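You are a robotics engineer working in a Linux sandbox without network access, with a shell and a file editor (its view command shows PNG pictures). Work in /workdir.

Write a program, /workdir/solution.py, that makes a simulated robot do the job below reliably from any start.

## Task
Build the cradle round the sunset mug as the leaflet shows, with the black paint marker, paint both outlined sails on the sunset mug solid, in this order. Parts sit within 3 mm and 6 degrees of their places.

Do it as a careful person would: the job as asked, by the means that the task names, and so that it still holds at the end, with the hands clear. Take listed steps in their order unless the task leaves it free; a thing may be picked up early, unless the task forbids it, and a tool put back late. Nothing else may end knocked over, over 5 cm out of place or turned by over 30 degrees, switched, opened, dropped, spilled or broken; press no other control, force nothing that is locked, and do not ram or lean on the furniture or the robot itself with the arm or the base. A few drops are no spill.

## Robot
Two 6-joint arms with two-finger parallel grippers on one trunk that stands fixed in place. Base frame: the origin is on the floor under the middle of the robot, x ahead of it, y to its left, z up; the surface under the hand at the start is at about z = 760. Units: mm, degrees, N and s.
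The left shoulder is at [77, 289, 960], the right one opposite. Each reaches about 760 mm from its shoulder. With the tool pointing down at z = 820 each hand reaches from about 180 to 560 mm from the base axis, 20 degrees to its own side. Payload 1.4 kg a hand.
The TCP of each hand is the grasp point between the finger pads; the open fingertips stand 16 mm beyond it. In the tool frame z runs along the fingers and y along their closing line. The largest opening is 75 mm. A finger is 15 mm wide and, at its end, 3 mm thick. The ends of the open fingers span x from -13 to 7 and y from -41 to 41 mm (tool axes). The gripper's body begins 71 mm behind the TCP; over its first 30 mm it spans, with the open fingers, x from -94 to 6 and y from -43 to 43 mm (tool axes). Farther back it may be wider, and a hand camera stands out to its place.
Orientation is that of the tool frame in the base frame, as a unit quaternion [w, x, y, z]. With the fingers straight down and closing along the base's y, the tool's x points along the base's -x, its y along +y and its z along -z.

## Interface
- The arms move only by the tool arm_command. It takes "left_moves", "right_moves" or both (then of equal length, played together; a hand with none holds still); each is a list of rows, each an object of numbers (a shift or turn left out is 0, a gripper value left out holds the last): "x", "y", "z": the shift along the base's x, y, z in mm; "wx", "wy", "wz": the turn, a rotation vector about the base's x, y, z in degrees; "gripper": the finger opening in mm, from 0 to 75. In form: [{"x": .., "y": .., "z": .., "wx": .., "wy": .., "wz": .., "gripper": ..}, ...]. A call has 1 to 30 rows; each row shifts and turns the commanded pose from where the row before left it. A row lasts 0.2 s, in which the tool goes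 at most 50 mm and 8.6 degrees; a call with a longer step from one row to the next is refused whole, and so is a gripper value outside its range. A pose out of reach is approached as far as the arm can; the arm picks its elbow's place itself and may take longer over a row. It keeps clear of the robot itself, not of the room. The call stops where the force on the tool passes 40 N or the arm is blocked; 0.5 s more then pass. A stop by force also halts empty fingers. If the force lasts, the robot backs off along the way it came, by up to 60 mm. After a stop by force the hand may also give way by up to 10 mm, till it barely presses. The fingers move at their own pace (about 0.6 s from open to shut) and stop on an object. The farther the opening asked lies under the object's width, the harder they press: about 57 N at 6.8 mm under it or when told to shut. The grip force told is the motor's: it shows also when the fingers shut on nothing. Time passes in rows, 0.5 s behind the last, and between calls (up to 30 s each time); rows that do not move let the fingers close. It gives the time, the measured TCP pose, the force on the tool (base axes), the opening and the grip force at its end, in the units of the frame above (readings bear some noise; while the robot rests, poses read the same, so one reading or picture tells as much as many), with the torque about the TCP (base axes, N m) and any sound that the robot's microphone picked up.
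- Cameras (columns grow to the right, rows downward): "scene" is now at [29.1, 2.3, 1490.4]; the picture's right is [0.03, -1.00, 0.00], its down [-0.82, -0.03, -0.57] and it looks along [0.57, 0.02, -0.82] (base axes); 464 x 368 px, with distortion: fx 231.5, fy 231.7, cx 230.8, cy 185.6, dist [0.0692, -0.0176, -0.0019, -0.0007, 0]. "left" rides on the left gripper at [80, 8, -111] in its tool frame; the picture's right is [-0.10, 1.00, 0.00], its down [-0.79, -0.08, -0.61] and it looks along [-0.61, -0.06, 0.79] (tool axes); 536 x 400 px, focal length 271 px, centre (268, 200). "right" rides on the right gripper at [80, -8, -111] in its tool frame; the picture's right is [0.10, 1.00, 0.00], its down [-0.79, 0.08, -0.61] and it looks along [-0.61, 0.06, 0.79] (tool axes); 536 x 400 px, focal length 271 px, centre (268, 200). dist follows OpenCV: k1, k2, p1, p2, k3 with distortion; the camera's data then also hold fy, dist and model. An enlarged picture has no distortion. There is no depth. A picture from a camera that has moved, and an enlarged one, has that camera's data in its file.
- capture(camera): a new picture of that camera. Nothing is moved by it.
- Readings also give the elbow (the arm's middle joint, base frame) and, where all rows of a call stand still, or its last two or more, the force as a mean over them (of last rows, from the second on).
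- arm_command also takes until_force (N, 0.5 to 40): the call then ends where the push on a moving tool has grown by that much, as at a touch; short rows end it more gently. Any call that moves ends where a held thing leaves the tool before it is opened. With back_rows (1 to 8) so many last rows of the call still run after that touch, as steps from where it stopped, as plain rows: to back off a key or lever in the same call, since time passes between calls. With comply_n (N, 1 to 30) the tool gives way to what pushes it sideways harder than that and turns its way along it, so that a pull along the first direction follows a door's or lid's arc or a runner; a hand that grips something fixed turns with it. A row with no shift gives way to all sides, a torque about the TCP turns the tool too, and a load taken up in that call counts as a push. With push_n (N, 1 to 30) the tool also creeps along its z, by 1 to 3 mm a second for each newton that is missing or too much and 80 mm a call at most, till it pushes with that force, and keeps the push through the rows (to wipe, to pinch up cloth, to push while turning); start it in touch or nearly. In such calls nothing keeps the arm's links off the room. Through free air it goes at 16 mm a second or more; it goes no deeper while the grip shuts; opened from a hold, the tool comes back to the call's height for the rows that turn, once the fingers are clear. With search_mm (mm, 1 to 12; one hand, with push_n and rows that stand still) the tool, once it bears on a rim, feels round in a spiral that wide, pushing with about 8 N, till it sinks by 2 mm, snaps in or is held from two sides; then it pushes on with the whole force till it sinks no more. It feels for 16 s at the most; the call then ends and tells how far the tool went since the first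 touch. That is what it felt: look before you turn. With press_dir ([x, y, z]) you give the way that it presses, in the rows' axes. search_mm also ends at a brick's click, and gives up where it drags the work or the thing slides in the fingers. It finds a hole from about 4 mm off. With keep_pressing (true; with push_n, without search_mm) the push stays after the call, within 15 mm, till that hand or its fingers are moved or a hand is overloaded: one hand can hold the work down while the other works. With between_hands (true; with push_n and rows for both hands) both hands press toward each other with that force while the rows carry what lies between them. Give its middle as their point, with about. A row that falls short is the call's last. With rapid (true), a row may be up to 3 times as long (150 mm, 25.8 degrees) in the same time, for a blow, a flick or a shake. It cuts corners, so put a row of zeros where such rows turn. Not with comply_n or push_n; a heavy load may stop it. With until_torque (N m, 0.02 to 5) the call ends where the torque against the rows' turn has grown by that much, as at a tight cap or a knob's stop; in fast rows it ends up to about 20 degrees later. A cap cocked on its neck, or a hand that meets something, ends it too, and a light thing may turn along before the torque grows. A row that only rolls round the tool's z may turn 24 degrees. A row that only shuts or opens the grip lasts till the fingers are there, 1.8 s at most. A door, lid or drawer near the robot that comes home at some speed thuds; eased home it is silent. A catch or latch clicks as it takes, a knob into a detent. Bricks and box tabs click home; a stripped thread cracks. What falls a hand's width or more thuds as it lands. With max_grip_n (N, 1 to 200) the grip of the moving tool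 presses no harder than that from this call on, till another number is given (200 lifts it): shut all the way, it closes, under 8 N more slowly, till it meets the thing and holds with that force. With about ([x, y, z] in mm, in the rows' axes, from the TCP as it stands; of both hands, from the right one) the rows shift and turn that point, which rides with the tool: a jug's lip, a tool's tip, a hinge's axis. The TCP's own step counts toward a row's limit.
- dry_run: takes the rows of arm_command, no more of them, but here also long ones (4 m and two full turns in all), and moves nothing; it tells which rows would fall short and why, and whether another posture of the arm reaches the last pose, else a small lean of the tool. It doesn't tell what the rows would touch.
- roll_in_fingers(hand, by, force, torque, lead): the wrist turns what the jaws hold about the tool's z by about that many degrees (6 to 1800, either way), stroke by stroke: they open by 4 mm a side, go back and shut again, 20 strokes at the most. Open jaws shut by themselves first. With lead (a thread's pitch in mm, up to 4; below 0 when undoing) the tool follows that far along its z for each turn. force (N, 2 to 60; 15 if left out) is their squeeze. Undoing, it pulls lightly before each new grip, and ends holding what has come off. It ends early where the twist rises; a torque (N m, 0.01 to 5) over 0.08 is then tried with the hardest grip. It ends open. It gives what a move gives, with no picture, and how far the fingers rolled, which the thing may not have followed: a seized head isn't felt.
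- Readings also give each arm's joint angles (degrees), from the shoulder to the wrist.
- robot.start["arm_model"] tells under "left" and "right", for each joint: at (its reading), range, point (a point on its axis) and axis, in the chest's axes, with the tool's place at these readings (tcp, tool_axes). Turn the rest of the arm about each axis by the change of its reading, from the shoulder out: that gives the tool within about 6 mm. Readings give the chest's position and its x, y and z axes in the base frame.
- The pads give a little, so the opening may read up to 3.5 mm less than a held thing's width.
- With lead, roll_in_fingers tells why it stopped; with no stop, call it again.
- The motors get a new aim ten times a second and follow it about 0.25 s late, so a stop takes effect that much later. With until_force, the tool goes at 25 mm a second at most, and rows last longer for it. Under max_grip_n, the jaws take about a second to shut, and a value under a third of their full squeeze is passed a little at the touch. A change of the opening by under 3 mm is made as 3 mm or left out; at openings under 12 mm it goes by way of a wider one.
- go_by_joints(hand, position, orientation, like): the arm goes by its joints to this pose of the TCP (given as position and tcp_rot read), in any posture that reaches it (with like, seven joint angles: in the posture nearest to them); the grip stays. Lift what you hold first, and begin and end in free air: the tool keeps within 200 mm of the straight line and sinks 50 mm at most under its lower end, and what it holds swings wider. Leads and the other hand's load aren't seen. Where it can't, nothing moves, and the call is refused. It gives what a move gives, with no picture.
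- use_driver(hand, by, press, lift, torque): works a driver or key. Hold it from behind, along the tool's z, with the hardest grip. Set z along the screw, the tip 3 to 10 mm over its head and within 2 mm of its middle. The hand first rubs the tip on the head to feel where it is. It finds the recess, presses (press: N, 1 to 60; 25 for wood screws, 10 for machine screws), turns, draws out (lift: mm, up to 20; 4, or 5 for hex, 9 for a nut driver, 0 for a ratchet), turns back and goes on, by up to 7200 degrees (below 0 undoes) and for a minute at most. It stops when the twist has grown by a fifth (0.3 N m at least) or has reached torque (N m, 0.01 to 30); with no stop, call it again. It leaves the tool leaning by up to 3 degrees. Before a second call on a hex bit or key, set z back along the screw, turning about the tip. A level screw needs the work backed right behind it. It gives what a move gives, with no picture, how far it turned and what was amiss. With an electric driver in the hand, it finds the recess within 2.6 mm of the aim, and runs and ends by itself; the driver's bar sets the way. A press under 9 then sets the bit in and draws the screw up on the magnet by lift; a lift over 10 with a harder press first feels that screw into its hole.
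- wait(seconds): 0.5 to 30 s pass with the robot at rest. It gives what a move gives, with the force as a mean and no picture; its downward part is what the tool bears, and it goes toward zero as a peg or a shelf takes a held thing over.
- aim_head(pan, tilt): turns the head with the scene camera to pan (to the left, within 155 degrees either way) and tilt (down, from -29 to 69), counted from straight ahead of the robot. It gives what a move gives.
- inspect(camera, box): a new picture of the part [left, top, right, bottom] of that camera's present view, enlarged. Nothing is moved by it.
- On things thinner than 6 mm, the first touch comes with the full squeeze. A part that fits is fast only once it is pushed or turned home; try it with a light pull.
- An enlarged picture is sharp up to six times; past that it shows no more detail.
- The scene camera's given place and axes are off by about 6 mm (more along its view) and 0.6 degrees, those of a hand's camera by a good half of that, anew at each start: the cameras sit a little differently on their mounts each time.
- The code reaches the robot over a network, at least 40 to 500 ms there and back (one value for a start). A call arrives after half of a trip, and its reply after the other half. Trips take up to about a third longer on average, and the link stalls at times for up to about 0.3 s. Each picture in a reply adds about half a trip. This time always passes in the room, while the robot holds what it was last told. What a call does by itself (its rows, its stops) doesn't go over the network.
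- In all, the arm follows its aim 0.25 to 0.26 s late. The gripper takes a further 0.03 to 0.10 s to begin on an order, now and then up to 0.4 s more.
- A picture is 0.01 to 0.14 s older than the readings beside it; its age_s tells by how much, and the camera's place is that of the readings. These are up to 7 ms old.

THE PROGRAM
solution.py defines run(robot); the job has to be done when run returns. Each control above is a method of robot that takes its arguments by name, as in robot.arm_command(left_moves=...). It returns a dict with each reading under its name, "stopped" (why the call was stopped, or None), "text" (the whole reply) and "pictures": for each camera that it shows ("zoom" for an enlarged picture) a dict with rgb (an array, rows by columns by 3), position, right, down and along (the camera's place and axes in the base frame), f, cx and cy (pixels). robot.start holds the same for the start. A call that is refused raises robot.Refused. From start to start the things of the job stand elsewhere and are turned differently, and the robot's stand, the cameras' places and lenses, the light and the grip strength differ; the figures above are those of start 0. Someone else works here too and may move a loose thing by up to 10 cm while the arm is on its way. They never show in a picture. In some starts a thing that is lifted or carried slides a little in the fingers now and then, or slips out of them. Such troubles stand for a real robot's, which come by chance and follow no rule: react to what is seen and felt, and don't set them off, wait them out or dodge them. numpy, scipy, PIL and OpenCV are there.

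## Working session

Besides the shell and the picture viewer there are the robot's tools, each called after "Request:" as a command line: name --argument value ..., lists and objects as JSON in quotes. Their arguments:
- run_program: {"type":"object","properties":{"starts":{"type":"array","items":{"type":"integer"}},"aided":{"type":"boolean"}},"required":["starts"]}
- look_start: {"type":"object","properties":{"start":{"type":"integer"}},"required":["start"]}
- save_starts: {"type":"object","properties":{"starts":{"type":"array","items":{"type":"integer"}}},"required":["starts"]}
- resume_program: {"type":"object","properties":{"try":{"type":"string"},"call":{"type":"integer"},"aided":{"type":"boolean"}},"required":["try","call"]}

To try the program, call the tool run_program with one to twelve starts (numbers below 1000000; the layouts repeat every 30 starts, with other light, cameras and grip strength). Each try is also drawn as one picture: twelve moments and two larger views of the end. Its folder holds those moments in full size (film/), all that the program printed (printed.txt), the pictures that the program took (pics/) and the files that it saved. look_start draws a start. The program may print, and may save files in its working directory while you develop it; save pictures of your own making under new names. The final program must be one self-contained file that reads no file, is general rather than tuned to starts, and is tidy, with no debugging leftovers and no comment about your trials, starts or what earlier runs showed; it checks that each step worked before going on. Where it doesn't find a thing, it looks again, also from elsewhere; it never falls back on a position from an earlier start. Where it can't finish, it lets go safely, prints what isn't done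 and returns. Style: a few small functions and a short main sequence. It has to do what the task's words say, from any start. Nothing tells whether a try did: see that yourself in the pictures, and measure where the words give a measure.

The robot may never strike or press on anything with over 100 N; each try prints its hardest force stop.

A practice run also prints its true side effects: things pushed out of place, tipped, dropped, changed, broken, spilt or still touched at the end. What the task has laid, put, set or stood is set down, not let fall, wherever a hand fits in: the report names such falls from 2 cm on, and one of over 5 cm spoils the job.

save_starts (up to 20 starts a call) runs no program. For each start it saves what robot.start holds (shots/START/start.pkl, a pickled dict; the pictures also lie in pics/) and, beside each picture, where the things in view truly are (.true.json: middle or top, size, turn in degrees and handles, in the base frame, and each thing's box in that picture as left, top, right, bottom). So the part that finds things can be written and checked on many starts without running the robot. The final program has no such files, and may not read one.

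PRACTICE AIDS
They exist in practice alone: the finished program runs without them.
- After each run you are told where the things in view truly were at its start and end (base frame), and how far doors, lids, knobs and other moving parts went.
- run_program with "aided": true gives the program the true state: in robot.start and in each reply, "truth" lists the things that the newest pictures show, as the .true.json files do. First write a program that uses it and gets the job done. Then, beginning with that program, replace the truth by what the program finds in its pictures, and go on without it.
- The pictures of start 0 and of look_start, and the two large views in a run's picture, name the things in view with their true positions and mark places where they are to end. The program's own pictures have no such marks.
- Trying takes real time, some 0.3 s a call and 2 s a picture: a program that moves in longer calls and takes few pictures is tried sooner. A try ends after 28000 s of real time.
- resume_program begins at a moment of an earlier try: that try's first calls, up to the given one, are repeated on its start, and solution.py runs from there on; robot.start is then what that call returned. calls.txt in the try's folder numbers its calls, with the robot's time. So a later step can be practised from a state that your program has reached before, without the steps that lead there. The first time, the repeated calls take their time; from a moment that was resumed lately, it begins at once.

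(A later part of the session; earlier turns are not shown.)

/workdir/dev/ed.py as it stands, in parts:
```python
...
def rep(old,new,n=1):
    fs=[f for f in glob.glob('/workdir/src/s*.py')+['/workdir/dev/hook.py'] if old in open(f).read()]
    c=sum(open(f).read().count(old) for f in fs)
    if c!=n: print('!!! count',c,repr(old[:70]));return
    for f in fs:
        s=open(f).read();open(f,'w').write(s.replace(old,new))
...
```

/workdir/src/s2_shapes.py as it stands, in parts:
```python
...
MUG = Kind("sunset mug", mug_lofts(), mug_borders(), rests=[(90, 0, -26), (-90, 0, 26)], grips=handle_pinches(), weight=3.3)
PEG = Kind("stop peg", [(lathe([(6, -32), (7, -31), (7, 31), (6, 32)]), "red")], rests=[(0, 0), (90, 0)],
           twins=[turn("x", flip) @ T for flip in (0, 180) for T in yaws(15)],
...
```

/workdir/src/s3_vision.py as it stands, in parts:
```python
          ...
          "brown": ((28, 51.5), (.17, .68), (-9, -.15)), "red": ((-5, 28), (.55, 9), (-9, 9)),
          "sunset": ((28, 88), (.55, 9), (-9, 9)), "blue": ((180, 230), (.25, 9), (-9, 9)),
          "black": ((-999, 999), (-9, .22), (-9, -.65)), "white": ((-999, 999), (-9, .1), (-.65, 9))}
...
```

```bash
cd /workdir && cat src/s7_skills.py src/s9_main.py; cat dev/hook.py dev/mk.py dev/ed.py
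```

```text
# ---------------------------------------------------------------- looking with a hand

def park(arm, bench):
    """Takes a hand out of the head camera's view, and the other's way."""
    pose = pointing((200, 560 * SIDE[arm.side], 1000), 60 * SIDE[arm.side], 10)
    if norm(gap(arm.pose, pose)) > 40:
        travel(arm, bench, pose)


def view_from_above(arm, bench, thing, marks=()):
    """Takes the open hand to where its camera sees the thing best, and the marks if it can."""
    target, size = spot(thing.pose), thing.kind.radius
    poses = np.array([pointing(target, arm.bearing(target), tilt, roll) @ shift(.15 * size + .6 * far, 0, -75 - size - far)
                      for tilt, roll, far in product((0, 12, 25, 37, 50), (0, -40, 40, -80, 80), (0, 60, 150))])
    costs = tool_costs(arm, poses, 75, bench.obstacles()) + norm(spot(poses) - target, axis=1) / 80
    costs += sum(.25 * blindness(poses @ arm.camera, mark, bench.but(bench.the(BASE))) for mark in marks)
    shown = np.array([len(shown_outline(thing.kind, thing.pose, spot(T @ arm.camera), 3, bench.but(thing))) for T in poses])
    if not np.isfinite(costs).any():
        raise Setback(f"the {thing.kind.name} is out of the {arm.side} hand's reach")
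    travel(arm, bench, poses[np.argmin(costs - 3 * shown / (shown.max() + 1))], gripper=75)


def anchor(arm, thing, seen):
    """Makes arm and thing agree. The hand sees better how a small thing is turned, the head the base."""
    if thing.kind is BASE:
        arm.calibrate(seen, thing.pose)
    else:
        arm.offset = arm.offset + spot(thing.pose) - spot(seen)
        thing.pose = moved_to(seen, spot(thing.pose))


def examine(arm, bench, thing):
    """Finds just how a thing lies, from the hand's picture and the head's together."""
    kind, others = thing.kind, bench.but(thing)
    turns = np.array([turn("z", a) @ thing.pose for a in range(-9, 10, 3)] + possible_turns(kind) * (kind not in (BASE, MUG)))
    arm.offset = arm.calibrated_offset
    view_from_above(arm, bench, thing)
    near = arm.look(thing.corners, 40 if kind is BASE else 30)
    #D _Dev.view = near; SNAP('e', (arm, thing))
    far_scores, far_rays = match_paints(kind, turns, bench.view, spot(thing.pose), 15, others)
    near_scores, near_rays = match_paints(kind, turns, near, spot(thing.pose), 16 + kind.radius / 4, others)
    found = []
    for k in best_distinct(turns, (far_scores + near_scores) * (near_scores > .3), 10):
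        T = bench.rested(kind, turns[k], far_rays[k])
        seen = moved_to(T, near.eye + near_rays[k] * norm(spot(T) - near.eye))
        tilt = 10 if kind.radius < 50 else 3
        seen, hits = fit(kind, seen, near, 3 + kind.radius / 10, (6, 6, 4, tilt, tilt, 10), others + arm.hiders())
        T, far_score = bench.settle(thing, moved_to(seen, spot(T)), (9, 9, .01, .5, .5, 1))
        paints = sum(match_paints(kind, [P], view, spot(P), 1, others)[0][0] for P, view in ((seen, near), (T, bench.view)))
        if hits.mean() > .5:
            found.append((paints + .5 * (hits.mean() + far_score), T, seen))
    if not found:
        thing.lost = True
        bench.decoys.append((thing, spot(thing.pose)))
        raise Setback(f"the {kind.name} is not where it was")
    _, T, seen = max(found, key=lambda f: f[0])
    if kind is not BASE:
        ray = unit(spot(T) - bench.view.eye)
        T = bench.rested(kind, T, ray)
        rise = seen[2, 3] - T[2, 3]
        thing.pose = shift(ray * rise / ray[2] * (rise > 8)) @ T
    anchor(arm, thing, seen)


def refit(arm, bench, thing, doubt, axes=None):
    """The pose at which a new picture from the hand shows a thing that is about where it is thought to be."""
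    others = bench.but(thing) + arm.hiders()
    if arm.held and arm.held.kind is not thing.kind:
        others.append(Thing(arm.held.kind, arm.pose @ arm.held.pose))
    view, best = arm.look(thing.corners, 14), (.42, None)
    guesses = np.random.default_rng(0).normal(size=(60, 6)) * np.linspace(0, 3, 60)[:, None] ** .5
    for k, guess in enumerate(guesses):
        pose, hits = fit(thing.kind, thing.pose, view, 2 + max(doubt[:3]) * (1 + k % 3), doubt, others, axes, guess)
        best = max(best, (hits.mean() - .004 * norm(gap(pose, thing.pose)), pose), key=lambda b: b[0])
        if best[0] > .88 - k / 200:
            break
    if best[1] is None:
        raise Setback(f"the {thing.kind.name} is not seen where it should be")
    return best[1]


def sight(arm, bench, thing):
    tilt, yaw = (.6, 1) if thing.kind is BASE else (1, 3) if thing.kind in (PEG, MARKER, MUG) else (2, 3)
    anchor(arm, thing, refit(arm, bench, thing, (3, 3, 2, tilt, tilt, yaw)))


def gauge(arm, bench):
    """Measures how the held thing sits between the fingers, unless something hides it."""
    held = Thing(arm.held.kind, arm.pose @ arm.held.pose)
    if not blindness((arm.pose @ arm.camera)[None], spot(held.pose), bench.but())[0]:
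        doubt = (4, 1.5, 3, 7, 7, 7) if held.kind is MUG else (3, .5, 3, 1, 6, 1)
        arm.held.pose = inv(arm.pose) @ refit(arm, bench, held, doubt, arm.pose)


# ---------------------------------------------------------------- picking and placing

def over_table(tool, opening):
    """The tool drawn back along its fingers till their tips clear the table."""
    tips = np.array(list(product((-5.5, 6.5), (-opening / 2 - 2, opening / 2 + 2), [16])))
    return tool @ shift(0, 0, max(0, .5 - heights(tool[None], tips).min()) / tool[2, 2])


def grasp(arm, bench, thing, tool, width):
    """Closes the fingers on a thing; tool is the hand's pose in the thing's frame."""
    opening = min(width + 16, 75)
    back = shift(12 * Z - 16 * (thing.pose @ tool)[:3, 2])
    arm.grip(opening)
    travel(arm, bench, back @ thing.pose @ tool)
    sight(arm, bench, thing)
    goal, trim = over_table(thing.pose @ tool, opening), np.zeros(3)
    for _ in range(4):
        arm.follow(*arm.run_up(shift(trim) @ back @ goal, shift(trim) @ goal))
        miss = spot(arm.pose) - spot(goal)
        #D LOG('   miss', miss, 'over', goal[2, 3] - (thing.pose @ tool)[2, 3], 'F', _Dev.last[arm.side + '_wrist_force'])
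        if norm(miss * (1, 1, .7)) < 2:
            break
        trim = np.maximum(trim - .8 * miss.clip(-3, 3), (-9, -9, -3))
    if norm(miss) < 5:
        if over_table(shift(-2 * Z) @ goal, opening)[2, 3] > goal[2, 3] - 1.9:
            arm.grip(width + 4)
            arm.follow(Leg(arm.joints(shift(-2 * Z) @ over_table(thing.pose @ tool, width + 4)), 3, -1.5 * Z))
        arm.grip(0)
    if not width - 4.5 < arm.opening < width + 3.5:
        let_go(arm)
        raise Setback(f"the fingers missed the {thing.kind.name}")


def pick(plan, bench):
    arm, thing = plan.arm, plan.thing
    grasp(arm, bench, thing, plan.tool, plan.width)
    felt = inv(arm.pose) @ thing.pose @ plan.tool
    arm.held, thing.lost, thing.seat = Thing(thing.kind, shift(spot(felt) * (1, 0, 1)) @ inv(plan.tool)), True, None
    arm.picked_at = arm.pose
    arm.go(shift(32 * Z) @ arm.pose, pace=4)
    gauge(arm, bench)


def let_go(arm, away=np.zeros(3)):
    """Eases off, opens a little and draws back."""
    arm.lean *= 0
    arm.follow(Leg(arm.joints(arm.pose)), laden=False)
    arm.held = None
    arm.grip(min(arm.opening + 12, 75))
    clear = shift(12 * Z - 14 * arm.pose[:3, 2] + .2 * away) @ arm.pose
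    arm.go(clear, shift(12 * Z + .8 * away) @ clear, pace=5)


def set_down(arm, bench, thing, tool):
    travel(arm, bench, shift(20 * Z) @ tool)
    arm.follow(Leg(arm.joints(tool), 3), Leg(arm.joints(shift(-3 * Z) @ tool), 3, -(1 + thing.kind.weight / 2) * Z))
    thing.pose = arm.pose @ arm.held.pose
    let_go(arm)


def carry_to(arm, bench, thing, place):
    """Sets the held thing down on the table at this pose."""
    travel(arm, bench, shift(22 * Z) @ place @ inv(arm.held.pose))
    gauge(arm, bench)
    set_down(arm, bench, thing, nearest_twin(thing.kind, place, arm.pose @ arm.held.pose) @ inv(arm.held.pose))


def nearest_twin(kind, place, pose):
    """Of the poses that look like place, the one turned least from pose."""
    twins = kind.twins if kind not in (PEG, MARKER) else np.array([T @ yaw for T in kind.twins[[0, -1]] for yaw in yaws(1)])
    return place @ twins[((place @ twins)[:, :3, :3] * pose[:3, :3]).sum((1, 2)).argmax()]


def aim_at_seat(arm, bench, step):
    """Looks at the base and at what takes the part, and gives the part's place."""
    sight(arm, bench, bench.the(BASE))
    host = bench.the(step.host)
    if host.kind is not BASE:
        host.pose = refit(arm, bench, host, (.7, .7, .2, .4, .4, 1))
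    return host.pose @ step.place


def insert(arm, bench, step, away):
    """Lands the held part lightly, sees how far off it is and tries again, till it sinks into its seat."""
    trim, depth = np.zeros(6), step.depth
    place = aim_at_seat(arm, bench, step)
    gauge(arm, bench)
    for attempt in range(16):
        place = nearest_twin(step.kind, place, arm.pose @ arm.held.pose)
        asked, held = shift(ring(.15 * attempt, 0, 16)[7 * attempt % 16] * (attempt > 3)) @ place, arm.held.pose
        over = shift((depth + 1) * Z) @ nudge(asked, trim) @ inv(held)
        landing = arm.joints(shift(-4 * Z) @ over)
        arm.follow(*arm.run_up(shift(away / 4 + (HOVER - 4) * Z) @ over, over), Leg(landing, 3), Leg(landing, 3, -1.5 * Z))
        trim -= .8 * gap(arm.pose @ held, asked).clip(-4, 4) * (1, 1, 0, 0, 0, 1)
        seen = aim_at_seat(arm, bench, step)
        gauge(arm, bench)
        off = gap(arm.pose @ arm.held.pose, nearest_twin(step.kind, seen, place))
        #D LOG('  insert', attempt, 'off', off, 'trim', trim)
        if off[2] < depth - 3.5 if depth else abs(off[:3] @ place[:3, 2]) < .5 + .2 * attempt:
            return arm.follow(Leg(arm.joints(shift(-(max(off[2], 0) + 1) * Z) @ arm.pose), 2, -3 * Z))
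        place = seen
    raise Setback(f"the {step.kind.name} does not go into its seat")


def check_seat(arm, bench, thing, step):
    """Looks at how a part sits."""
    view_from_above(arm, bench, thing, apply(bench.the(BASE).pose, BASE_MARKS))
    place = aim_at_seat(arm, bench, step)
    thing.pose, thing.seat = nearest_twin(thing.kind, place, thing.pose), None
    thing.pose = refit(arm, bench, thing, (2, 2, 1, 3, 3, 3))
    off = gap(thing.pose, nearest_twin(thing.kind, place, thing.pose))
    #D LOG('  sits', off)
    if norm(off[:3]) > step.play or norm(off[3:]) > 5.5:
        raise Setback(f"the {thing.kind.name} does not sit right")
    thing.seat = step


def seat(arm, bench, thing, step, place):
    """Puts the held part into its seat and lets go."""
    away, arm.offset = bench.the(BASE).pose[:3, :3] @ step.away, arm.calibrated_offset
    travel(arm, bench, shift(away + (step.depth + HOVER + 4) * Z) @ place @ inv(arm.held.pose))
    insert(arm, bench, step, away)
    thing.pose, thing.lost = arm.pose @ arm.held.pose, False
    let_go(arm, away * (1, 1, 0))
    check_seat(arm, bench, thing, step)


def mug_shift(bench):
    """How far the mug lies from its place, along its axis."""
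    return (inv(bench.the(BASE).pose) @ bench.the(MUG).pose)[0, 3]


def push_mug(arm, bench, side):
    """Pushes low on one end of the mug with shut fingers, harder and harder till it has slid to its place."""
    base, mug = bench.the(BASE), bench.the(MUG)
    way = -side * base.pose[:3, 0]
    touch = base.pose @ shift(mug_shift(bench) + 57 * side, 7, 57) @ frame(side * Y, -Z) @ turn("y", 12)
    arm.grip(0)
    travel(arm, bench, shift(30 * Z - 22 * way) @ touch)
    arm.go(shift(-12 * way) @ touch, touch, pace=3)
    force = 1
    while force < 7 and side * mug_shift(bench) > .4:
        force += np.clip(.12 * side * mug_shift(bench), .15, .4)
        arm.press(touch, force * way)
        sight(arm, bench, base)
        mug.pose = refit(arm, bench, mug, (2, 2, .3, .5, .5, .5))
        #D LOG('  push', force, mug_shift(bench), gap(arm.pose, touch))
    arm.go(shift(-12 * way) @ touch, shift(30 * Z - 22 * way) @ touch, pace=4)


def centre_mug(arm, bench):
    """Sees to it that the mug leaves room for the end pegs that are still missing."""
    mug = bench.the(MUG)
    for _ in range(4):
        arm.offset = arm.calibrated_offset
        check_seat(arm, bench, mug, mug.seat)
        side = np.sign(mug_shift(bench))
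        if abs(mug_shift(bench)) < 1.1 or any(t.seat and side * t.seat.away[0] > 0 for t in bench.things):
            return
        push_mug(arm, bench, side)


def take(arms, bench, thing, plan_for):
    """Looks closely at a thing and picks it up; sets it down again unless the hold is final. Gives the plan."""
    arm, plan = None, plan_for(thing)
    for _ in range(2):
        if plan.arm is not arm:
            arm = plan.arm
            park(arms[arm is arms[0]], bench)
            examine(arm, bench, thing)
            plan = plan_for(thing, first=arm)
    if plan.arm is not arm or not np.isfinite(plan.cost):
        raise Setback(f"no way to take hold of the {thing.kind.name}")
    pick(plan, bench)
    if not plan.final:
        carry_to(arm, bench, thing, plan.put)
    return plan


def put_aside(arm, bench):
    """Sets down what the hand holds: at a clear place if it can, else where it came from."""
    thing = next(t for t in bench.things if t.kind is arm.held.kind and t.lost)
    places = np.vstack(resting_poses(bench, thing)[:, None] @ thing.kind.twins)
    costs = tool_costs(arm, shift(2 * Z) @ places @ inv(arm.held.pose), arm.opening + 12, bench.obstacles())
    if np.isfinite(costs).any():
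        with suppress(Setback):
            gauge(arm, bench)
            carry_to(arm, bench, thing, places[costs.argmin()])
    if arm.held:
        set_down(arm, bench, thing, arm.picked_at)


def in_sight(bench, kind):
    things = [t for t in bench.but() if t.kind is kind and not t.seat]
    if not things or bench.the(BASE).lost:
        raise Setback(f"no {(BASE if things else kind).name} in sight")
    return things


def add_part(arms, bench):
    """Makes one move toward the leaflet's next step; tells whether the cradle was complete."""
    step = next((s for s in LEAFLET if not any(t.seat is s for t in bench.things)), None)
    if step is None:
        return True
    if step.away[0]:
        centre_mug(arms[1], bench)

    def plan_for(thing, **options):
        return plan_move(arms, bench, thing, *seat_costs(arms, bench, thing, step), **options)

    def bother(thing):
        return min(plan_for(thing, by_table=False).cost, 30) + norm(spot(thing.pose) - spot(bench.the(BASE).pose)) / 25

    plan = take(arms, bench, min(in_sight(bench, step.kind), key=bother), plan_for)
    if plan.final:
        seat(plan.arm, bench, plan.thing, step, plan.put)


def drag(arm, base, route):
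    tool, force = inv(base.pose) @ arm.pose, np.zeros(3)
    for goal in route:
        for _ in range(4):
            way = between(base.pose, goal, int(norm(gap(goal, base.pose)) / 110) + 1)
            arm.follow(*(Leg(arm.joints(T @ tool), 12, force) for T in way))
            base.pose = arm.pose @ inv(tool)
            short = (spot(goal @ tool) - spot(arm.pose)) * (1, 1, 0)
            #D LOG('  drag', short, force, gap(base.pose, goal), arm.opening)
            if norm(short) < 14:
                break
            force = (force + .12 * short).clip(-8, 8)
    let_go(arm)
    base.pose = shift(*spot(base.pose)[:2], TABLE) @ turn("z", gap(base.pose, np.eye(4))[5])


def fetch_base(arms, bench):
    """Draws the base near by its edge, or turns it to the work place by its middle; tells whether it was there."""
    arm, base = arms[1], in_sight(bench, BASE)[0]
    place = work_place(arm, np.clip(arm.bearing(spot(base.pose)), -25, 25))
    off = gap(base.pose, place)
    if norm(off[:2]) < 25 and abs(off[5]) < 8 or any(t.seat for t in bench.things):
        return True
    examine(arm, bench, base)
    near = norm(off[:2]) < 130
    costs = grip_costs([arm], BASE, np.array([base.pose, place][:1 + near]), bench.obstacles(base), 45 * Z).sum(0)
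    grip = np.where((BASE.widths > 20) == near, costs, np.inf).argmin()
    route = drag_route(arm, bench, BASE.grips[grip], near)
    grasp(arm, bench, base, BASE.grips[grip], BASE.widths[grip])
    drag(arm, base, route)


def take_marker(arms, bench, direct):
    """Moves toward holding the marker nib first, in view of the hand's camera; tells whether it is so held."""
    nib = inv(MARKER.grips)[:, :3, 2]
    costs = np.where((nib[:, 0] > 0) & (nib[:, 2] > .4), 20 * abs(nib[:, 2] - .5), np.inf)

    def plan_for(thing, **options):
        return plan_move(arms[1:], bench, thing, costs, MARKER.grips, direct=direct, **options)

    return take(arms, bench, in_sight(bench, MARKER)[0], plan_for).final


# ---------------------------------------------------------------- the job

def clear_hands(arms, bench):
    for arm in arms:
        if arm.held and arm.opening > 3:
            put_aside(arm, bench)
        arm.held = None
        park(arm, bench)


def persist(arms, bench, stages, moves):
    """Looks at the table and makes a move in the first stage that is not done, till all are."""
    trouble = "it took too many moves"
    for _ in range(moves):
        try:
            clear_hands(arms, bench)
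            bench.survey()
            if all(stage(arms, bench) for stage in stages):
                return
        except Setback as setback:
            trouble = setback
            print("Trying again:", setback)
    raise Setback(trouble)


def calibrate(arms, bench):
    for arm in arms:
        if not arm.zero.any():
            examine(arm, bench, in_sight(bench, BASE)[0])
            park(arm, bench)
    return True


def ready_marker(arms, bench):
    """Lays the marker out of the base's way, turned so that it can be taken nib first later."""
    if norm(spot(in_sight(bench, MARKER)[0].pose)[:2] - MARKER_PLACE) < 80:
        return True
    take_marker(arms, bench, False)


def run(robot):
    arms, bench = [Arm(robot, side) for side in SIDE], Bench(robot)
    robot.aim_head(pan=0, tilt=60)
    persist(arms, bench, (calibrate, ready_marker, fetch_base, add_part), 40)


# ================================================================ DEV HOOKS
import pickle, io, base64, zlib, traceback, time as _time
np.set_printoptions(precision=1, suppress=True, linewidth=200)
_G = globals()
class _Abort(BaseException): pass
class _Dev: calls = 0; clock = 0; n = 0; setbacks = 0; arms = []; bench = None; truth = None; pic = None; depth = 0
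def LOG(*a):
    with open('log.txt', 'a') as f:
        f.write(f"{_Dev.calls} {_Dev.clock:.0f}s " + ' '.join(' '.join((f'{x:.2f}' if isinstance(x, (float, np.floating)) else str(x)).split()).replace('[ ', '[') for x in a) + '\n')
class _Proxy:
    def __init__(s, r): s._r = r; s.start = r.start; s.Refused = r.Refused
    def __getattr__(s, name):
        def call(**k):
            _Dev.calls += 1
            r = getattr(s._r, name)(**k)
            _Dev.clock = r.get('clock', _Dev.clock); _Dev.truth = r.get('truth') or _Dev.truth; _Dev.last = r
            if r.get('stopped'): LOG('STOPPED', r['stopped'])
            if 'sound' in r.get('text', '').lower() or r.get('sound'): LOG('SOUND', [l for l in r['text'].split('\n') if 'sound' in l.lower()])
            if _Dev.clock > DEV.get('until', 1e9): raise _Abort('time')
            return r
        return call
def _draw(view, things, others=(), cols=((0, 255, 0), (255, 0, 255), (0, 255, 255))):
    im = (view.image * 190).clip(0, 255).astype(np.uint8).copy()
    for k, t in enumerate(things):
        P = shown_outline(t.kind, t.pose, view.eye, 6 * norm(apply(t.pose, t.kind.corners.mean(0)) - view.eye) / view.f, others)[:, :3]
        for u in view.project(apply(t.pose, P)):
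            if abs(u).max() < 5000: cv2.circle(im, tuple((u * 16).round().astype(int).tolist()), 14, cols[min(k, len(cols) - 1)], -1, cv2.LINE_AA, 4)
    return im
def SAVE(im, tag):
    im = np.ascontiguousarray(im[..., ::-1]); cv2.putText(im, f'{_Dev.calls} {tag}', (5, 22), 0, .7, (0, 255, 255), 2)
    cv2.imwrite(f'v{_Dev.calls:04d}_{tag}.jpg', im, [1, 85])
def _named():
    d = {k: v for k, v in _G.items() if isinstance(v, (Shape, type)) and not k.startswith('_') and (isinstance(v, Shape) or v.__module__ == Shape.__module__)}
    d.update({f'step{k}': s for k, s in enumerate(LEAFLET)}); d['robot'] = _Dev.robot
    return d
def _dumps(x):
    ids = {id(v): k for k, v in _named().items()}
    class P(pickle.Pickler):
        def persistent_id(s, o): return ids.get(id(o))
    f = io.BytesIO(); P(f).dump(x); return f.getvalue()
def _loads(b):
    class U(pickle.Unpickler):
        def persistent_load(s, k): return _named()[k]
    return U(io.BytesIO(b)).load()
def SNAP(tag='', extra=None):
    b = _Dev.bench; v, b.view = b.view, None
    lens = [a.lens for a in _Dev.arms]
    for a in _Dev.arms:
        a.lens = dict(a.lens); a.lens['rgb'] = (np.zeros_like(a.lens['rgb']) + table_colour(a.lens['rgb']) - 1).astype(np.uint8)
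    open(f'snap{_Dev.calls:04d}{tag}.pkl', 'wb').write(zlib.compress(_dumps((_Dev.arms, b, _Dev.calls, extra))))
    b.view = v
    for a, l in zip(_Dev.arms, lens): a.lens = l
def _wrap(owner, name, before=None, after=None):
    f = _G[name] if owner is None else getattr(owner, name)
    def g(*a, **k):
        c = before(*a, **k) if before else None
        r = f(*a, **k)
        if after: after(r, c, *a, **k)
        return r
    _G.__setitem__(name, g) if owner is None else setattr(owner, name, g)
def _nm(t): return t.kind.name.split()[-1]
def _p(T): return gap(T, np.eye(4))
_fit0 = fit
def _fit(shape, T, view, slack, doubt, others=(), *a):
    r = _fit0(shape, T, view, slack, doubt, others, *a); _Dev.fits.append((r[1].mean(), r[0], T, view, others, len(r[1]))); del _Dev.fits[:-70]; return r
_Dev.fits = []; fit = _fit
_refit0 = refit
def refit(arm, bench, thing, *a, **k):
    _Dev.fits = []; T = None
    if DEV.get('snaps'): SNAP('r', (arm, thing, a, k))
    try:
        T = _refit0(arm, bench, thing, *a, **k); return T
    finally:
        if _Dev.fits:
            h, T, T0, view, others, n = max(_Dev.fits, key=lambda f: (f[1] is T, f[0]))
            LOG('   refit', _nm(thing), h, n, gap(T, T0)); SAVE(_draw(view, [Thing(thing.kind, T)], others), _nm(thing))
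def _ex(r, c, arm, bench, thing):
    LOG('  examined', _nm(thing), gap(thing.pose, c), 'off', arm.offset, 'zero', arm.zero)
    v = _Dev.view; v.pose = arm.pose @ arm.camera; v.eye = spot(v.pose); SAVE(_draw(v, [thing]), 'ex' + _nm(thing))
_wrap(None, 'examine', lambda arm, bench, thing: thing.pose, _ex)
_wrap(None, 'pick', lambda p, b: LOG('PICK', _nm(p.thing), p.arm.side, 'cost', p.cost, 'w', p.width, 'final', p.final, spot(p.thing.pose), 'tilt', np.degrees(np.arccos(-(p.thing.pose @ p.tool)[2, 2])), 'at', spot(p.tool).round(), 'q', p.arm.joints(p.thing.pose @ p.tool).round(), 'put', spot(p.put)))
_wrap(None, 'grasp', None, lambda r, c, arm, bench, thing, tool, width: LOG('  grasped', arm.opening, gap(arm.pose, thing.pose @ tool)))
_wrap(None, 'seat', None, lambda r, c, arm, bench, thing, step, place: LOG('SEATED', _nm(thing)))
def _sv(r, c, bench):
    LOG('survey lost:', [_nm(t) for t in bench.things if t.lost], 'base', _p(bench.the(BASE).pose)[[0, 1, 5]]); SAVE(_draw(bench.view, bench.but() + bench.clutter, cols=[(0, 255, 0)] * len(bench.but()) + [(255, 0, 255)]), 'map')
_wrap(Bench, 'survey', lambda b: SNAP(), _sv)
def _sb(s, *a):
    LOG('SETBACK', *a); _Dev.setbacks += 1
    if _Dev.setbacks > DEV.get('setbacks', 99): raise _Abort('setbacks ' + str(a))
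Setback.__init__ = _sb
_aim0 = aim_at_seat
def aim_at_seat(arm, bench, step):
    return _aim0(arm, bench, step) @ shift(0, 0, DEV.get('mugoff', 0) * (1 if int(arm.robot.start['left_position'][0]) % 2 else -1) * bool(arm.held and step.kind is MUG))
_run0 = run
def run(robot):
    robot = _Dev.robot = _Proxy(robot)
    if DEV.get('state'):
        arms, bench, _Dev.calls, _ = _loads(zlib.decompress(base64.b64decode(DEV['state'])))
        Arm.__init__ = lambda s, r, side: s.__dict__.update(arms[side == 'right'].__dict__)
        b0 = Bench.__init__
        Bench.__init__ = lambda s, r: (b0(s, r), s.__dict__.update(bench.__dict__))[0]
    _wrap(Arm, '__init__', None, lambda r, c, s, *a: _Dev.arms.append(s)); _wrap(Bench, '__init__', None, lambda r, c, s, *a: setattr(_Dev, 'bench', s))
    try: _G.get('experiment', _run0)(robot)
    except _Abort as e: print('ABORT', e)
    except Exception: LOG(traceback.format_exc()[-900:]); print(traceback.format_exc()[-700:])
    print('clock', _Dev.clock, 'calls', _Dev.calls)
#!/usr/bin/env python3
# mk.py [key=value ...] [snap=path] [exp=file] | final
import sys,glob,base64
s=''.join(open(f).read() for f in sorted(glob.glob('/workdir/src/s*.py')))
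if 'final' not in sys.argv:
    o=dict(a.split('=') for a in sys.argv[1:]);d={k:eval(v) for k,v in o.items() if k not in('snap','exp')}
    if 'snap' in o: d['state']=base64.b64encode(open(o['snap'],'rb').read()).decode()
    s=s.replace('#D ','')+open('/workdir/dev/hook.py').read()+(open(o['exp']).read() if 'exp' in o else '')+f'\nDEV = {d!r}\n'
else: s=''.join(l for l in s.splitlines(True) if '#D ' not in l)
open('/workdir/solution.py','w').write(s);compile(s,'s','exec')
import glob
def rep(old,new,n=1):
    fs=[f for f in glob.glob('/workdir/src/s*.py')+['/workdir/dev/hook.py'] if old in open(f).read()]
    c=sum(open(f).read().count(old) for f in fs)
    if c!=n: print('!!! count',c,repr(old[:70]));return
    for f in fs:
        s=open(f).read();open(f,'w').write(s.replace(old,new))
def func(name,new):
    "replace a top-level def/class or a method (name 'Class.m') by new text"
    import ast
    for f in glob.glob('/workdir/src/s*.py'):
        s=open(f).read();body=ast.parse(s).body;n=None
        for part in name.split('.'):
            n=next((x for x in body if getattr(x,'name',0)==part),None)
            if not n: break
            body=n.body
        if n:
            L=s.split('\n');L[n.lineno-1:n.end_lineno+(0 if new else 2-name.count('.'))]=new.strip('\n').split('\n') if new else [];open(f,'w').write('\n'.join(L));return
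    print('!!! no',name)
```

View /workdir/pics/m.png

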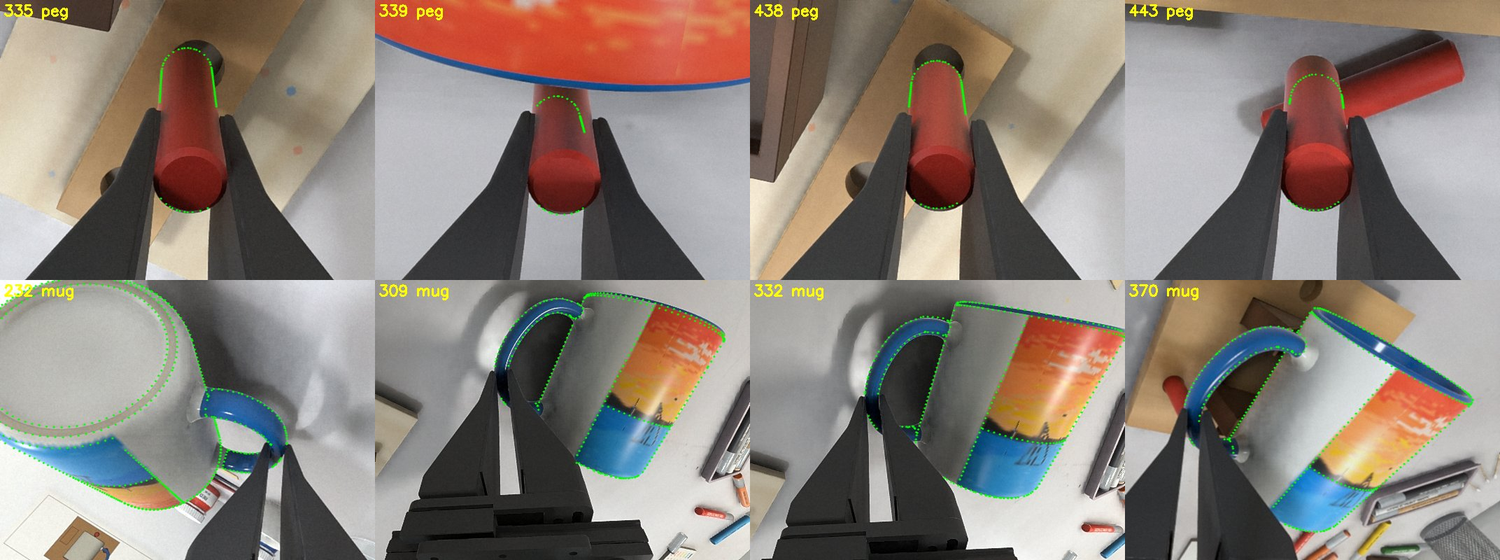

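```bash
cd /workdir/dev && cat t30.py viz.py load.py; cat c l v
```

```text
exec(open('load.py').read())
import sys
ims=[];lab='L' in sys.argv
for a in sys.argv[2:]:
  if ':' in a:
    r,ns=a.split(':');r=r.split('/');run=f'{int(r[0]):03d}_start{r[1]}'
    for n in map(int,ns.split(',')):
        arm,b,t,a,k,o=case(run,n);v=arm.look();t0=time.time()
        try: T=refit(arm,b,t,*a,**k)
        except Setback: T=fit(t.kind,t.pose,v,6,a[0],o,*a[1:])[0];print("FAIL")
        print(run,n,gap(T,t.pose).round(1),round(time.time()-t0,1));ims+=[hitpic(t.kind,T,v,o)]+[labels(v)]*lab
sheet(ims,int(sys.argv[1]),scale=min(1,3.3/int(sys.argv[1])))
import pickle,time
np.set_printoptions(precision=2,suppress=True,linewidth=200)
def draw(view,things,scale=1,others=(),col=(0,255,0)):
    im=cv2.resize((view.image*190).clip(0,255).astype(np.uint8),None,fx=scale,fy=scale,interpolation=cv2.INTER_CUBIC)
    for t in things:
        P=shown_outline(t.kind,t.pose,view.eye,4/scale*norm(apply(t.pose,t.kind.corners.mean(0))-view.eye)/view.f,[o for o in others if o is not t])[:,:3]
        for u in (view.project(apply(t.pose,P))+.5)*scale-.5:
            if abs(u).max()<5000: cv2.circle(im,tuple((u*16).round().astype(int).tolist()),10,col if hasattr(t.kind,'name') else (255,0,255),-1,cv2.LINE_AA,4)
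    return im
def sheet(ims,cols,name='/workdir/pics/m.png',scale=1):
    h=max(i.shape[0] for i in ims);w=max(i.shape[1] for i in ims)
    o=np.zeros((h*((len(ims)+cols-1)//cols),w*cols,3),np.uint8)
    for k,i in enumerate(ims): o[k//cols*h:k//cols*h+i.shape[0],k%cols*w:k%cols*w+i.shape[1]]=i
    cv2.imwrite(name,cv2.resize(o[...,::-1],None,fx=scale,fy=scale,interpolation=cv2.INTER_AREA))
PC=dict(pale=(255,255,170),amber=(230,160,40),brown=(120,60,20),red=(255,0,0),sunset=(255,0,200),blue=(0,80,255),black=(60,60,60),white=(255,255,255))
def labels(v):
    L=np.dstack([v.paint(p) for p in PC]+[np.full(v.image.shape[:2],.4)]);return np.array(list(PC.values())+[(0,200,0)],np.uint8)[L.argmax(2)]
def snap(f):
    import io,zlib
    d=dict(globals());d.update({f'step{k}':s for k,s in enumerate(LEAFLET)});d['robot']=None
    class U(pickle.Unpickler):
        def persistent_load(s,k): return d[k]
    return U(io.BytesIO(zlib.decompress(open(f,'rb').read()))).load()
def picat(run,n):
    import glob
    return loadpic(glob.glob(f'/workdir/runs/{run}/pics/{n+1:03d}_*.png')[0])
def picat(run,n):
    import glob
    d=f'/workdir/runs/{run}';C=[int(l.split()[0]) for l in open(d+'/calls.txt') if l.split()[-1] in('inspect','capture')]
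    F=sorted(glob.glob(d+'/pics/*.png'),key=lambda f:int(f.split('/')[-1].split('_')[0]))
    return loadpic(F[C.index(n)-len(C)])
def case(run,n):
    "the refit whose picture is call n"
    arms,b,c,(arm,thing,a,k)=snap(f'/workdir/runs/{run}/snap{n-1:04d}r.pkl');pic=picat(run,n)
    arm.look=lambda *a:picture_view(pic,arm.pose@arm.camera,arm.lens)
    others=b.but(thing)+arm.hiders()+([Thing(arm.held.kind,arm.pose@arm.held.pose)] if arm.held and arm.held.kind is not thing.kind else [])
    if len(a)==3: a=((4, 1.5, 3, 7, 7, 7) if thing.kind is MUG else a[0],a[2])
    if len(a)==2 and np.ndim(a[1])==0: a=a[:1]
    return arm,b,thing,a,k,others
def hitpic(kind,T,v,others):
    im=(v.image*190).clip(0,255).astype(np.uint8);pixel=norm(spot(T)-v.eye)/v.f
    L=shown_outline(kind,T,v.eye,4*pixel,others);L=L[v.inside(v.project(apply(T,L[:,:3])))];uv=v.project(apply(T,L[:,:3]))
    n=unit(v.project(apply(T,L[:,:3]+.1*L[:,3:6]))-uv)[:,::-1]*(1,-1);r=max(3,round(kind.slop/pixel));off,st=edges_across(v,uv,n,r,kind.edge_paints,L[:,6])
    h=(st*np.exp(-.5*(off/r*4)**2)).sum(1)>.1
    for u,k in zip(uv,h): cv2.circle(im,tuple((u*16).round().astype(int).tolist()),12,(0,255,0) if k else (255,0,255),-1,cv2.LINE_AA,4)
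    cv2.putText(im,f'{h.mean():.2f}',(5,22),0,.7,(255,255,0),2);return im
import glob as _g
for _f in sorted(_g.glob('/workdir/src/s*.py'))+['/workdir/dev/viz.py']: exec(compile(open(_f).read(),_f,'exec'))
def loadpic(f):
    import json
    f=f.replace('.png','');p=json.load(open(f+'.json'));p['rgb']=cv2.imread(f+'.png')[...,::-1].copy();return p
#!/bin/bash
# c run from to [pattern]
awk -v a=$2 -v b=$3 '$1>=a && $1<=b' /workdir/runs/$1*/log.txt | grep -E "${4:-.}" | sed -E 's/ [0-9]+s +/ /; s/\.([] ])/\1/g; s/ +/ /g; s/ q \[.*//; s/ cost / /; s/final //; s/SETBACK the/!!/; s/stopped in row//; s/\.([0-9])[0-9] /.\1 /2' | cut -c1-${5:-105}
#!/bin/bash
# compact log: l run [pattern]
grep -E "${2:-PICK|SETBACK|SEATED|sits|STOPPED|SOUND|Error|File}" /workdir/runs/$1*/log.txt | sed 's/\.\([] ]\)/\1/g' | cut -c1-${3:-150}
#!/usr/bin/env python3
# v cols scale run:n,n,n run:n ...   (nearest picture at or before n)
import sys,glob,subprocess
fs=[]
for a in sys.argv[3:]:
    r,ns=a.split(':');r=r.split('/');L=sorted(glob.glob(f'/workdir/runs/{int(r[0]):03d}_*'+(f'start{r[1]}' if r[1:] else '')+'/v*.jpg'))
    for n in ns.split(','):
        k=int(''.join(c for c in n if c.isdigit()));tag=''.join(c for c in n if not c.isdigit())
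        fs.append([f for f in L if int(f.split('/')[-1][1:5])<=k and tag in f.split('/')[-1]][-1])
subprocess.run(['python3','/workdir/dev/mont.py',*sys.argv[1:3],*fs])
```

```bash
cd /workdir/dev && python3 - <<'E'
from ed import *
rep('''"sunset": ((28, 88), (.55, 9), (-9, 9)), "blue"''','''"pink": ((-15, 28), (.13, .55), (-9, 9)), "sunset": ((28, 88), (.55, 9), (-9, 9)), "blue"''')
rep('''(7, 31), (6, 32)]), "red")]''','''(7, 31), (6, 32)]), "red pink")]''')
E
sed -i 's/PC=dict(pale/PC=dict(pink=(255,170,170),pale/' viz.py
python3 t30.py 4 L 27/0:335,339,438,443,530 27/5:309 27/7:264,279
```

```text
027_start0 335 [-0.1  1.1  1.4  1.5  0.7 -0.1] 0.1
027_start0 339 [ 0.2 -1.6  1.6 -1.7 -0.3 -0. ] 0.0
027_start0 438 [ 0.6 -0.5  0.8 -1.4 -1.1  0. ] 0.0
027_start0 443 [-0.1 -0.6  2.5  0.  -0.4 -0.1] 0.0
027_start0 530 [-1.6 -1.6  0.9 -0.2 -0.1 -0.3] 0.0
027_start5 309 [-1.1  0.1 -2.4 -0.2  0.8  0.5] 0.0
027_start7 264 [ 0.   0.  -0.1  0.2 -0.1  0.1] 0.0
027_start7 279 [-0.3 -0.5 -0.9 -6.1  2.5 -0. ] 0.1
```

View /workdir/pics/m.png

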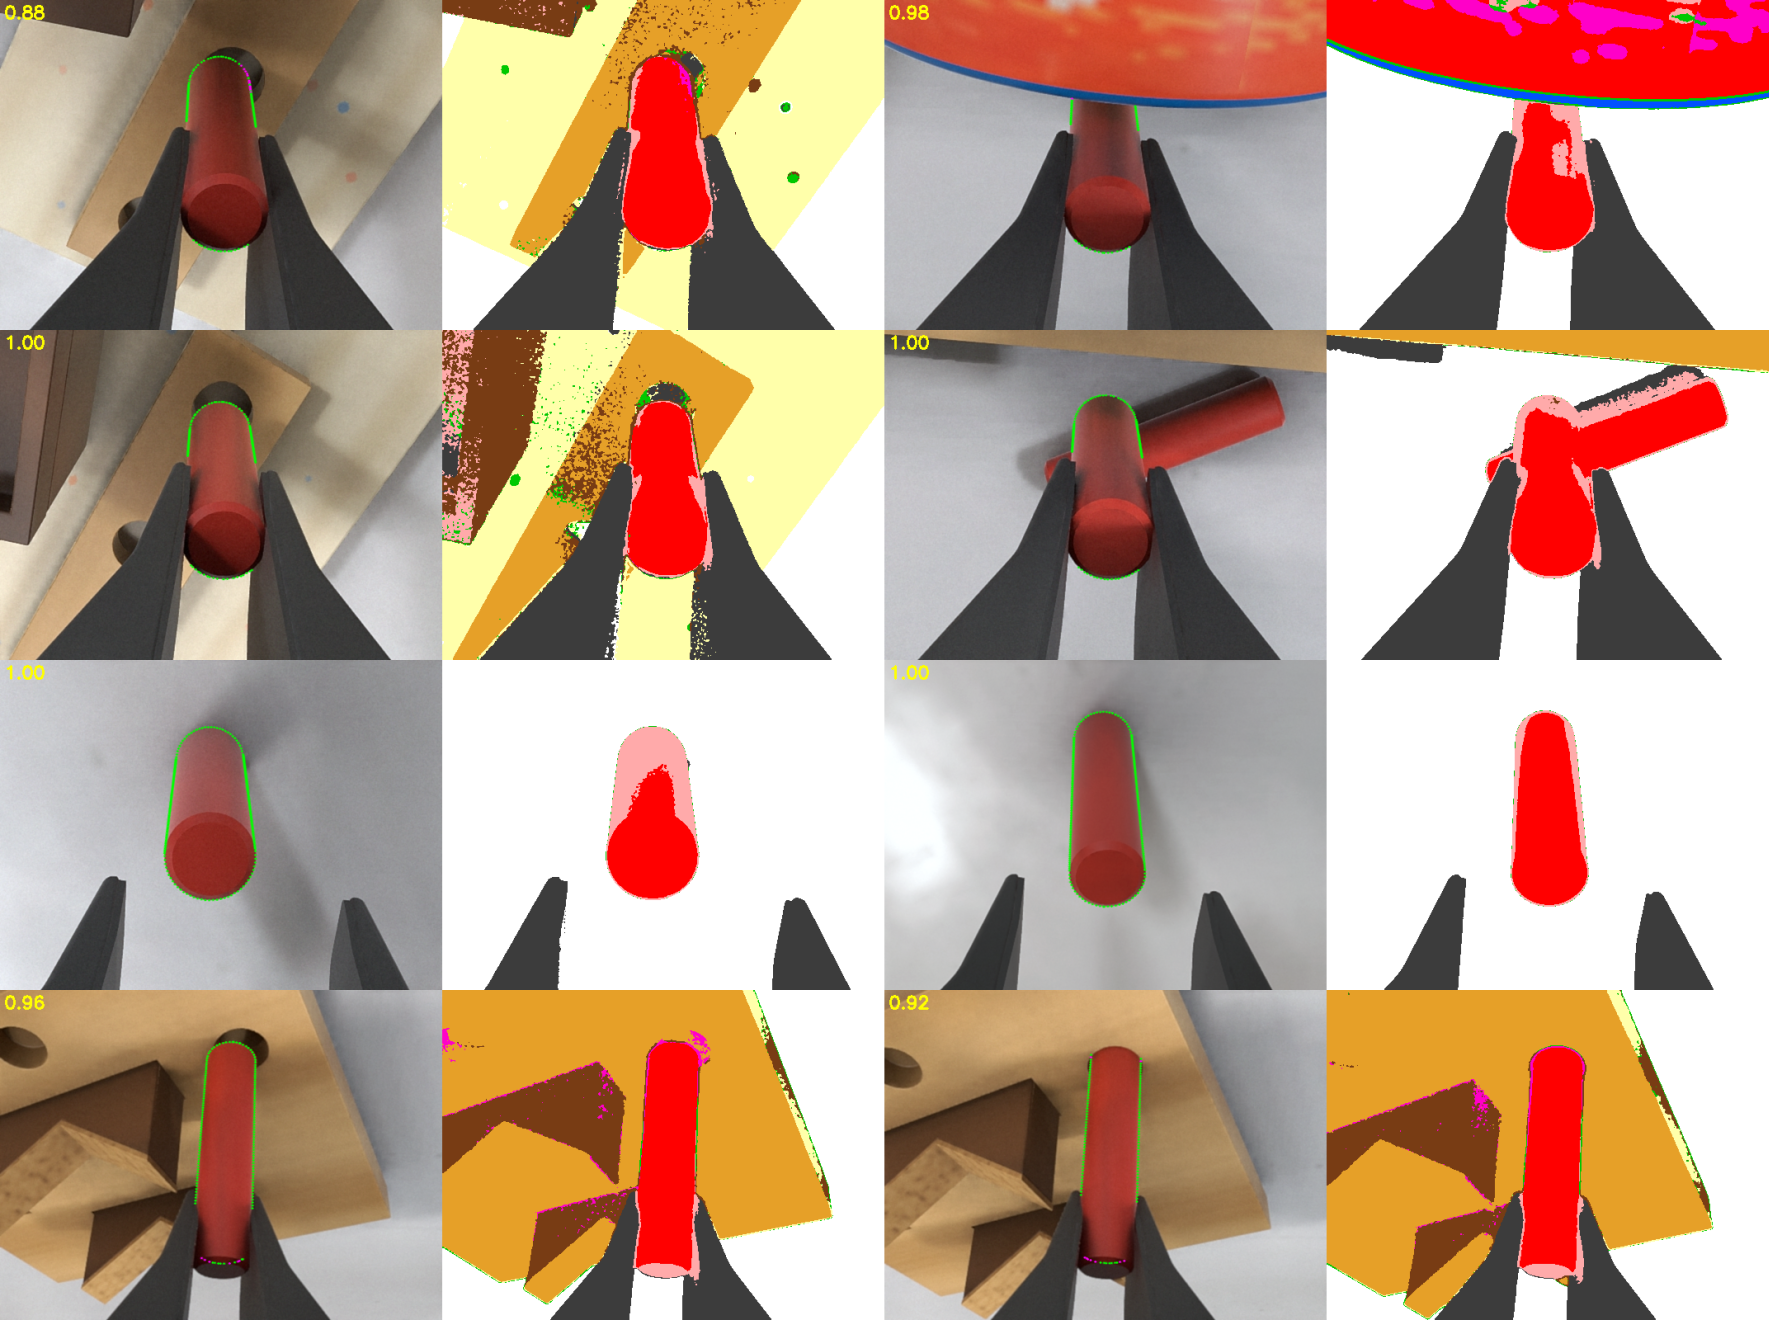

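```bash
cd /workdir/dev && cat t33.py; python3 t33.py 024_start0 024_start1 026_start0 026_start1 026_start3 026_start9 027_start0 027_start5 027_start7 2>&1 | cut -c1-200; ls ../runs/027_start7 | grep -v -E '^v0|^snap'; cat ../runs/027_start7/printed.txt | cut -c1-300
```

```text
import glob,sys,re
for f in sorted(sum((glob.glob(f'../runs/{r}*/log.txt') for r in sys.argv[1:]),[])):
    L=open(f).read().split('\n')
    for i,l in enumerate(L):
        if 'PICK mug' in l:
            o=f[8:-8]+' '+l.split()[0]+' '+l.split()[4][0]+' '+re.search(r'tilt.*? q',l).group()[:-2];g=0
            for m in L[i+1:]:
                if 'survey' in m or 'sits' in m: break
                if 'grasped' in m: g=1;o+=' W'+m.split()[3]+' dz'+m.split('[')[1].split()[2]
                if g and g<3 and 'refit mug' in m: g+=1;o+=' R'+str([round(float(x)) for x in m.split('[')[1].strip(' ]').split()[2:]])
                if 'left the tool' in m and 'STOPPED' in m: o+=' LOST'
            if g: print(o)
024_start0 211 r tilt 41.90 W7.90 dz4.6 R[1, -1, 0, 1] R[-4, -1, 6, -1] LOST
024_start1 276 r tilt 49.38 W7.70 dz5. R[-5, 2, 0, -1] R[0, 0, 2, 0]
026_start0 260 r tilt 41.88 W7.50 dz5.9 R[-3, 8, 2, -5]
026_start1 355 r tilt 48.10 W7.70 dz5.8 R[-2, 6, 0, 0] R[-1, 0, 1, 0]
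026_start3 275 l tilt 19.62 W9.20 dz3. R[2, -2, 3, 7] R[-3, -4, -3, 7] LOST
026_start3 308 r tilt 30.43 W8.40 dz3.6 R[-3, -3, -3, 5] R[0, 0, 0, 0]
026_start9 269 l tilt 33.99 W8.10 dz4.7 R[-3, 2, 1, 1] R[-1, 0, -1, 0]
026_start9 316 l tilt 21.17 W9.20 dz0.7 R[2, 0, 0, 0] R[1, -2, -2, 1]
026_start9 345 r tilt 21.36 W10.00 dz1.4 R[-9, -4, -9, 5] R[0, 0, 0, 1]
027_start0 222 r tilt 41.55 at [80. 10. -5.] W7.50 dz5.2 R[-13, 9, 2, -6] R[-11, 0, 7, 0]
027_start7 296 l tilt 20.72 at [70. 10. -27.] W8.00 dz4.8 R[-27, 16, 7, 14] LOST
027_start7 321 l tilt 25.52 at [76. 10. -19.] W9.10 dz4.3 R[-16, 12, 0, 8] R[0, 0, 0, 2]
027_start7 352 r tilt 25.68 at [77. 11. -19.] W9.10 dz3.9 R[-16, -8, 14, 8] R[-4, 2, 3, 1] LOST
calls.txt
film
film.png
log.txt
pics
printed.txt
solution.py
Trying again: the right arm stopped: stopped in row 1 (right hand): the force on the tool passed its limit at 40 N (the readings are from after the stop); the commanded pose is now the measured one
Trying again: the right arm stopped: stopped in row 10 (right hand): the held thing left the tool; the commanded pose is now the measured one
Trying again: the left arm stopped: stopped in row 8 (left hand): the held thing left the tool; the commanded pose is now the measured one
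Trying again: the right arm stopped: stopped in row 7 (right hand): the held thing left the tool; the commanded pose is now the measured one
Trying again: the vee block is not where it was
Trying again: no cradle base in sight
Trying again: no cradle base in sight
ABORT setbacks ('no cradle base in sight',)
clock 874.4 calls 403
```

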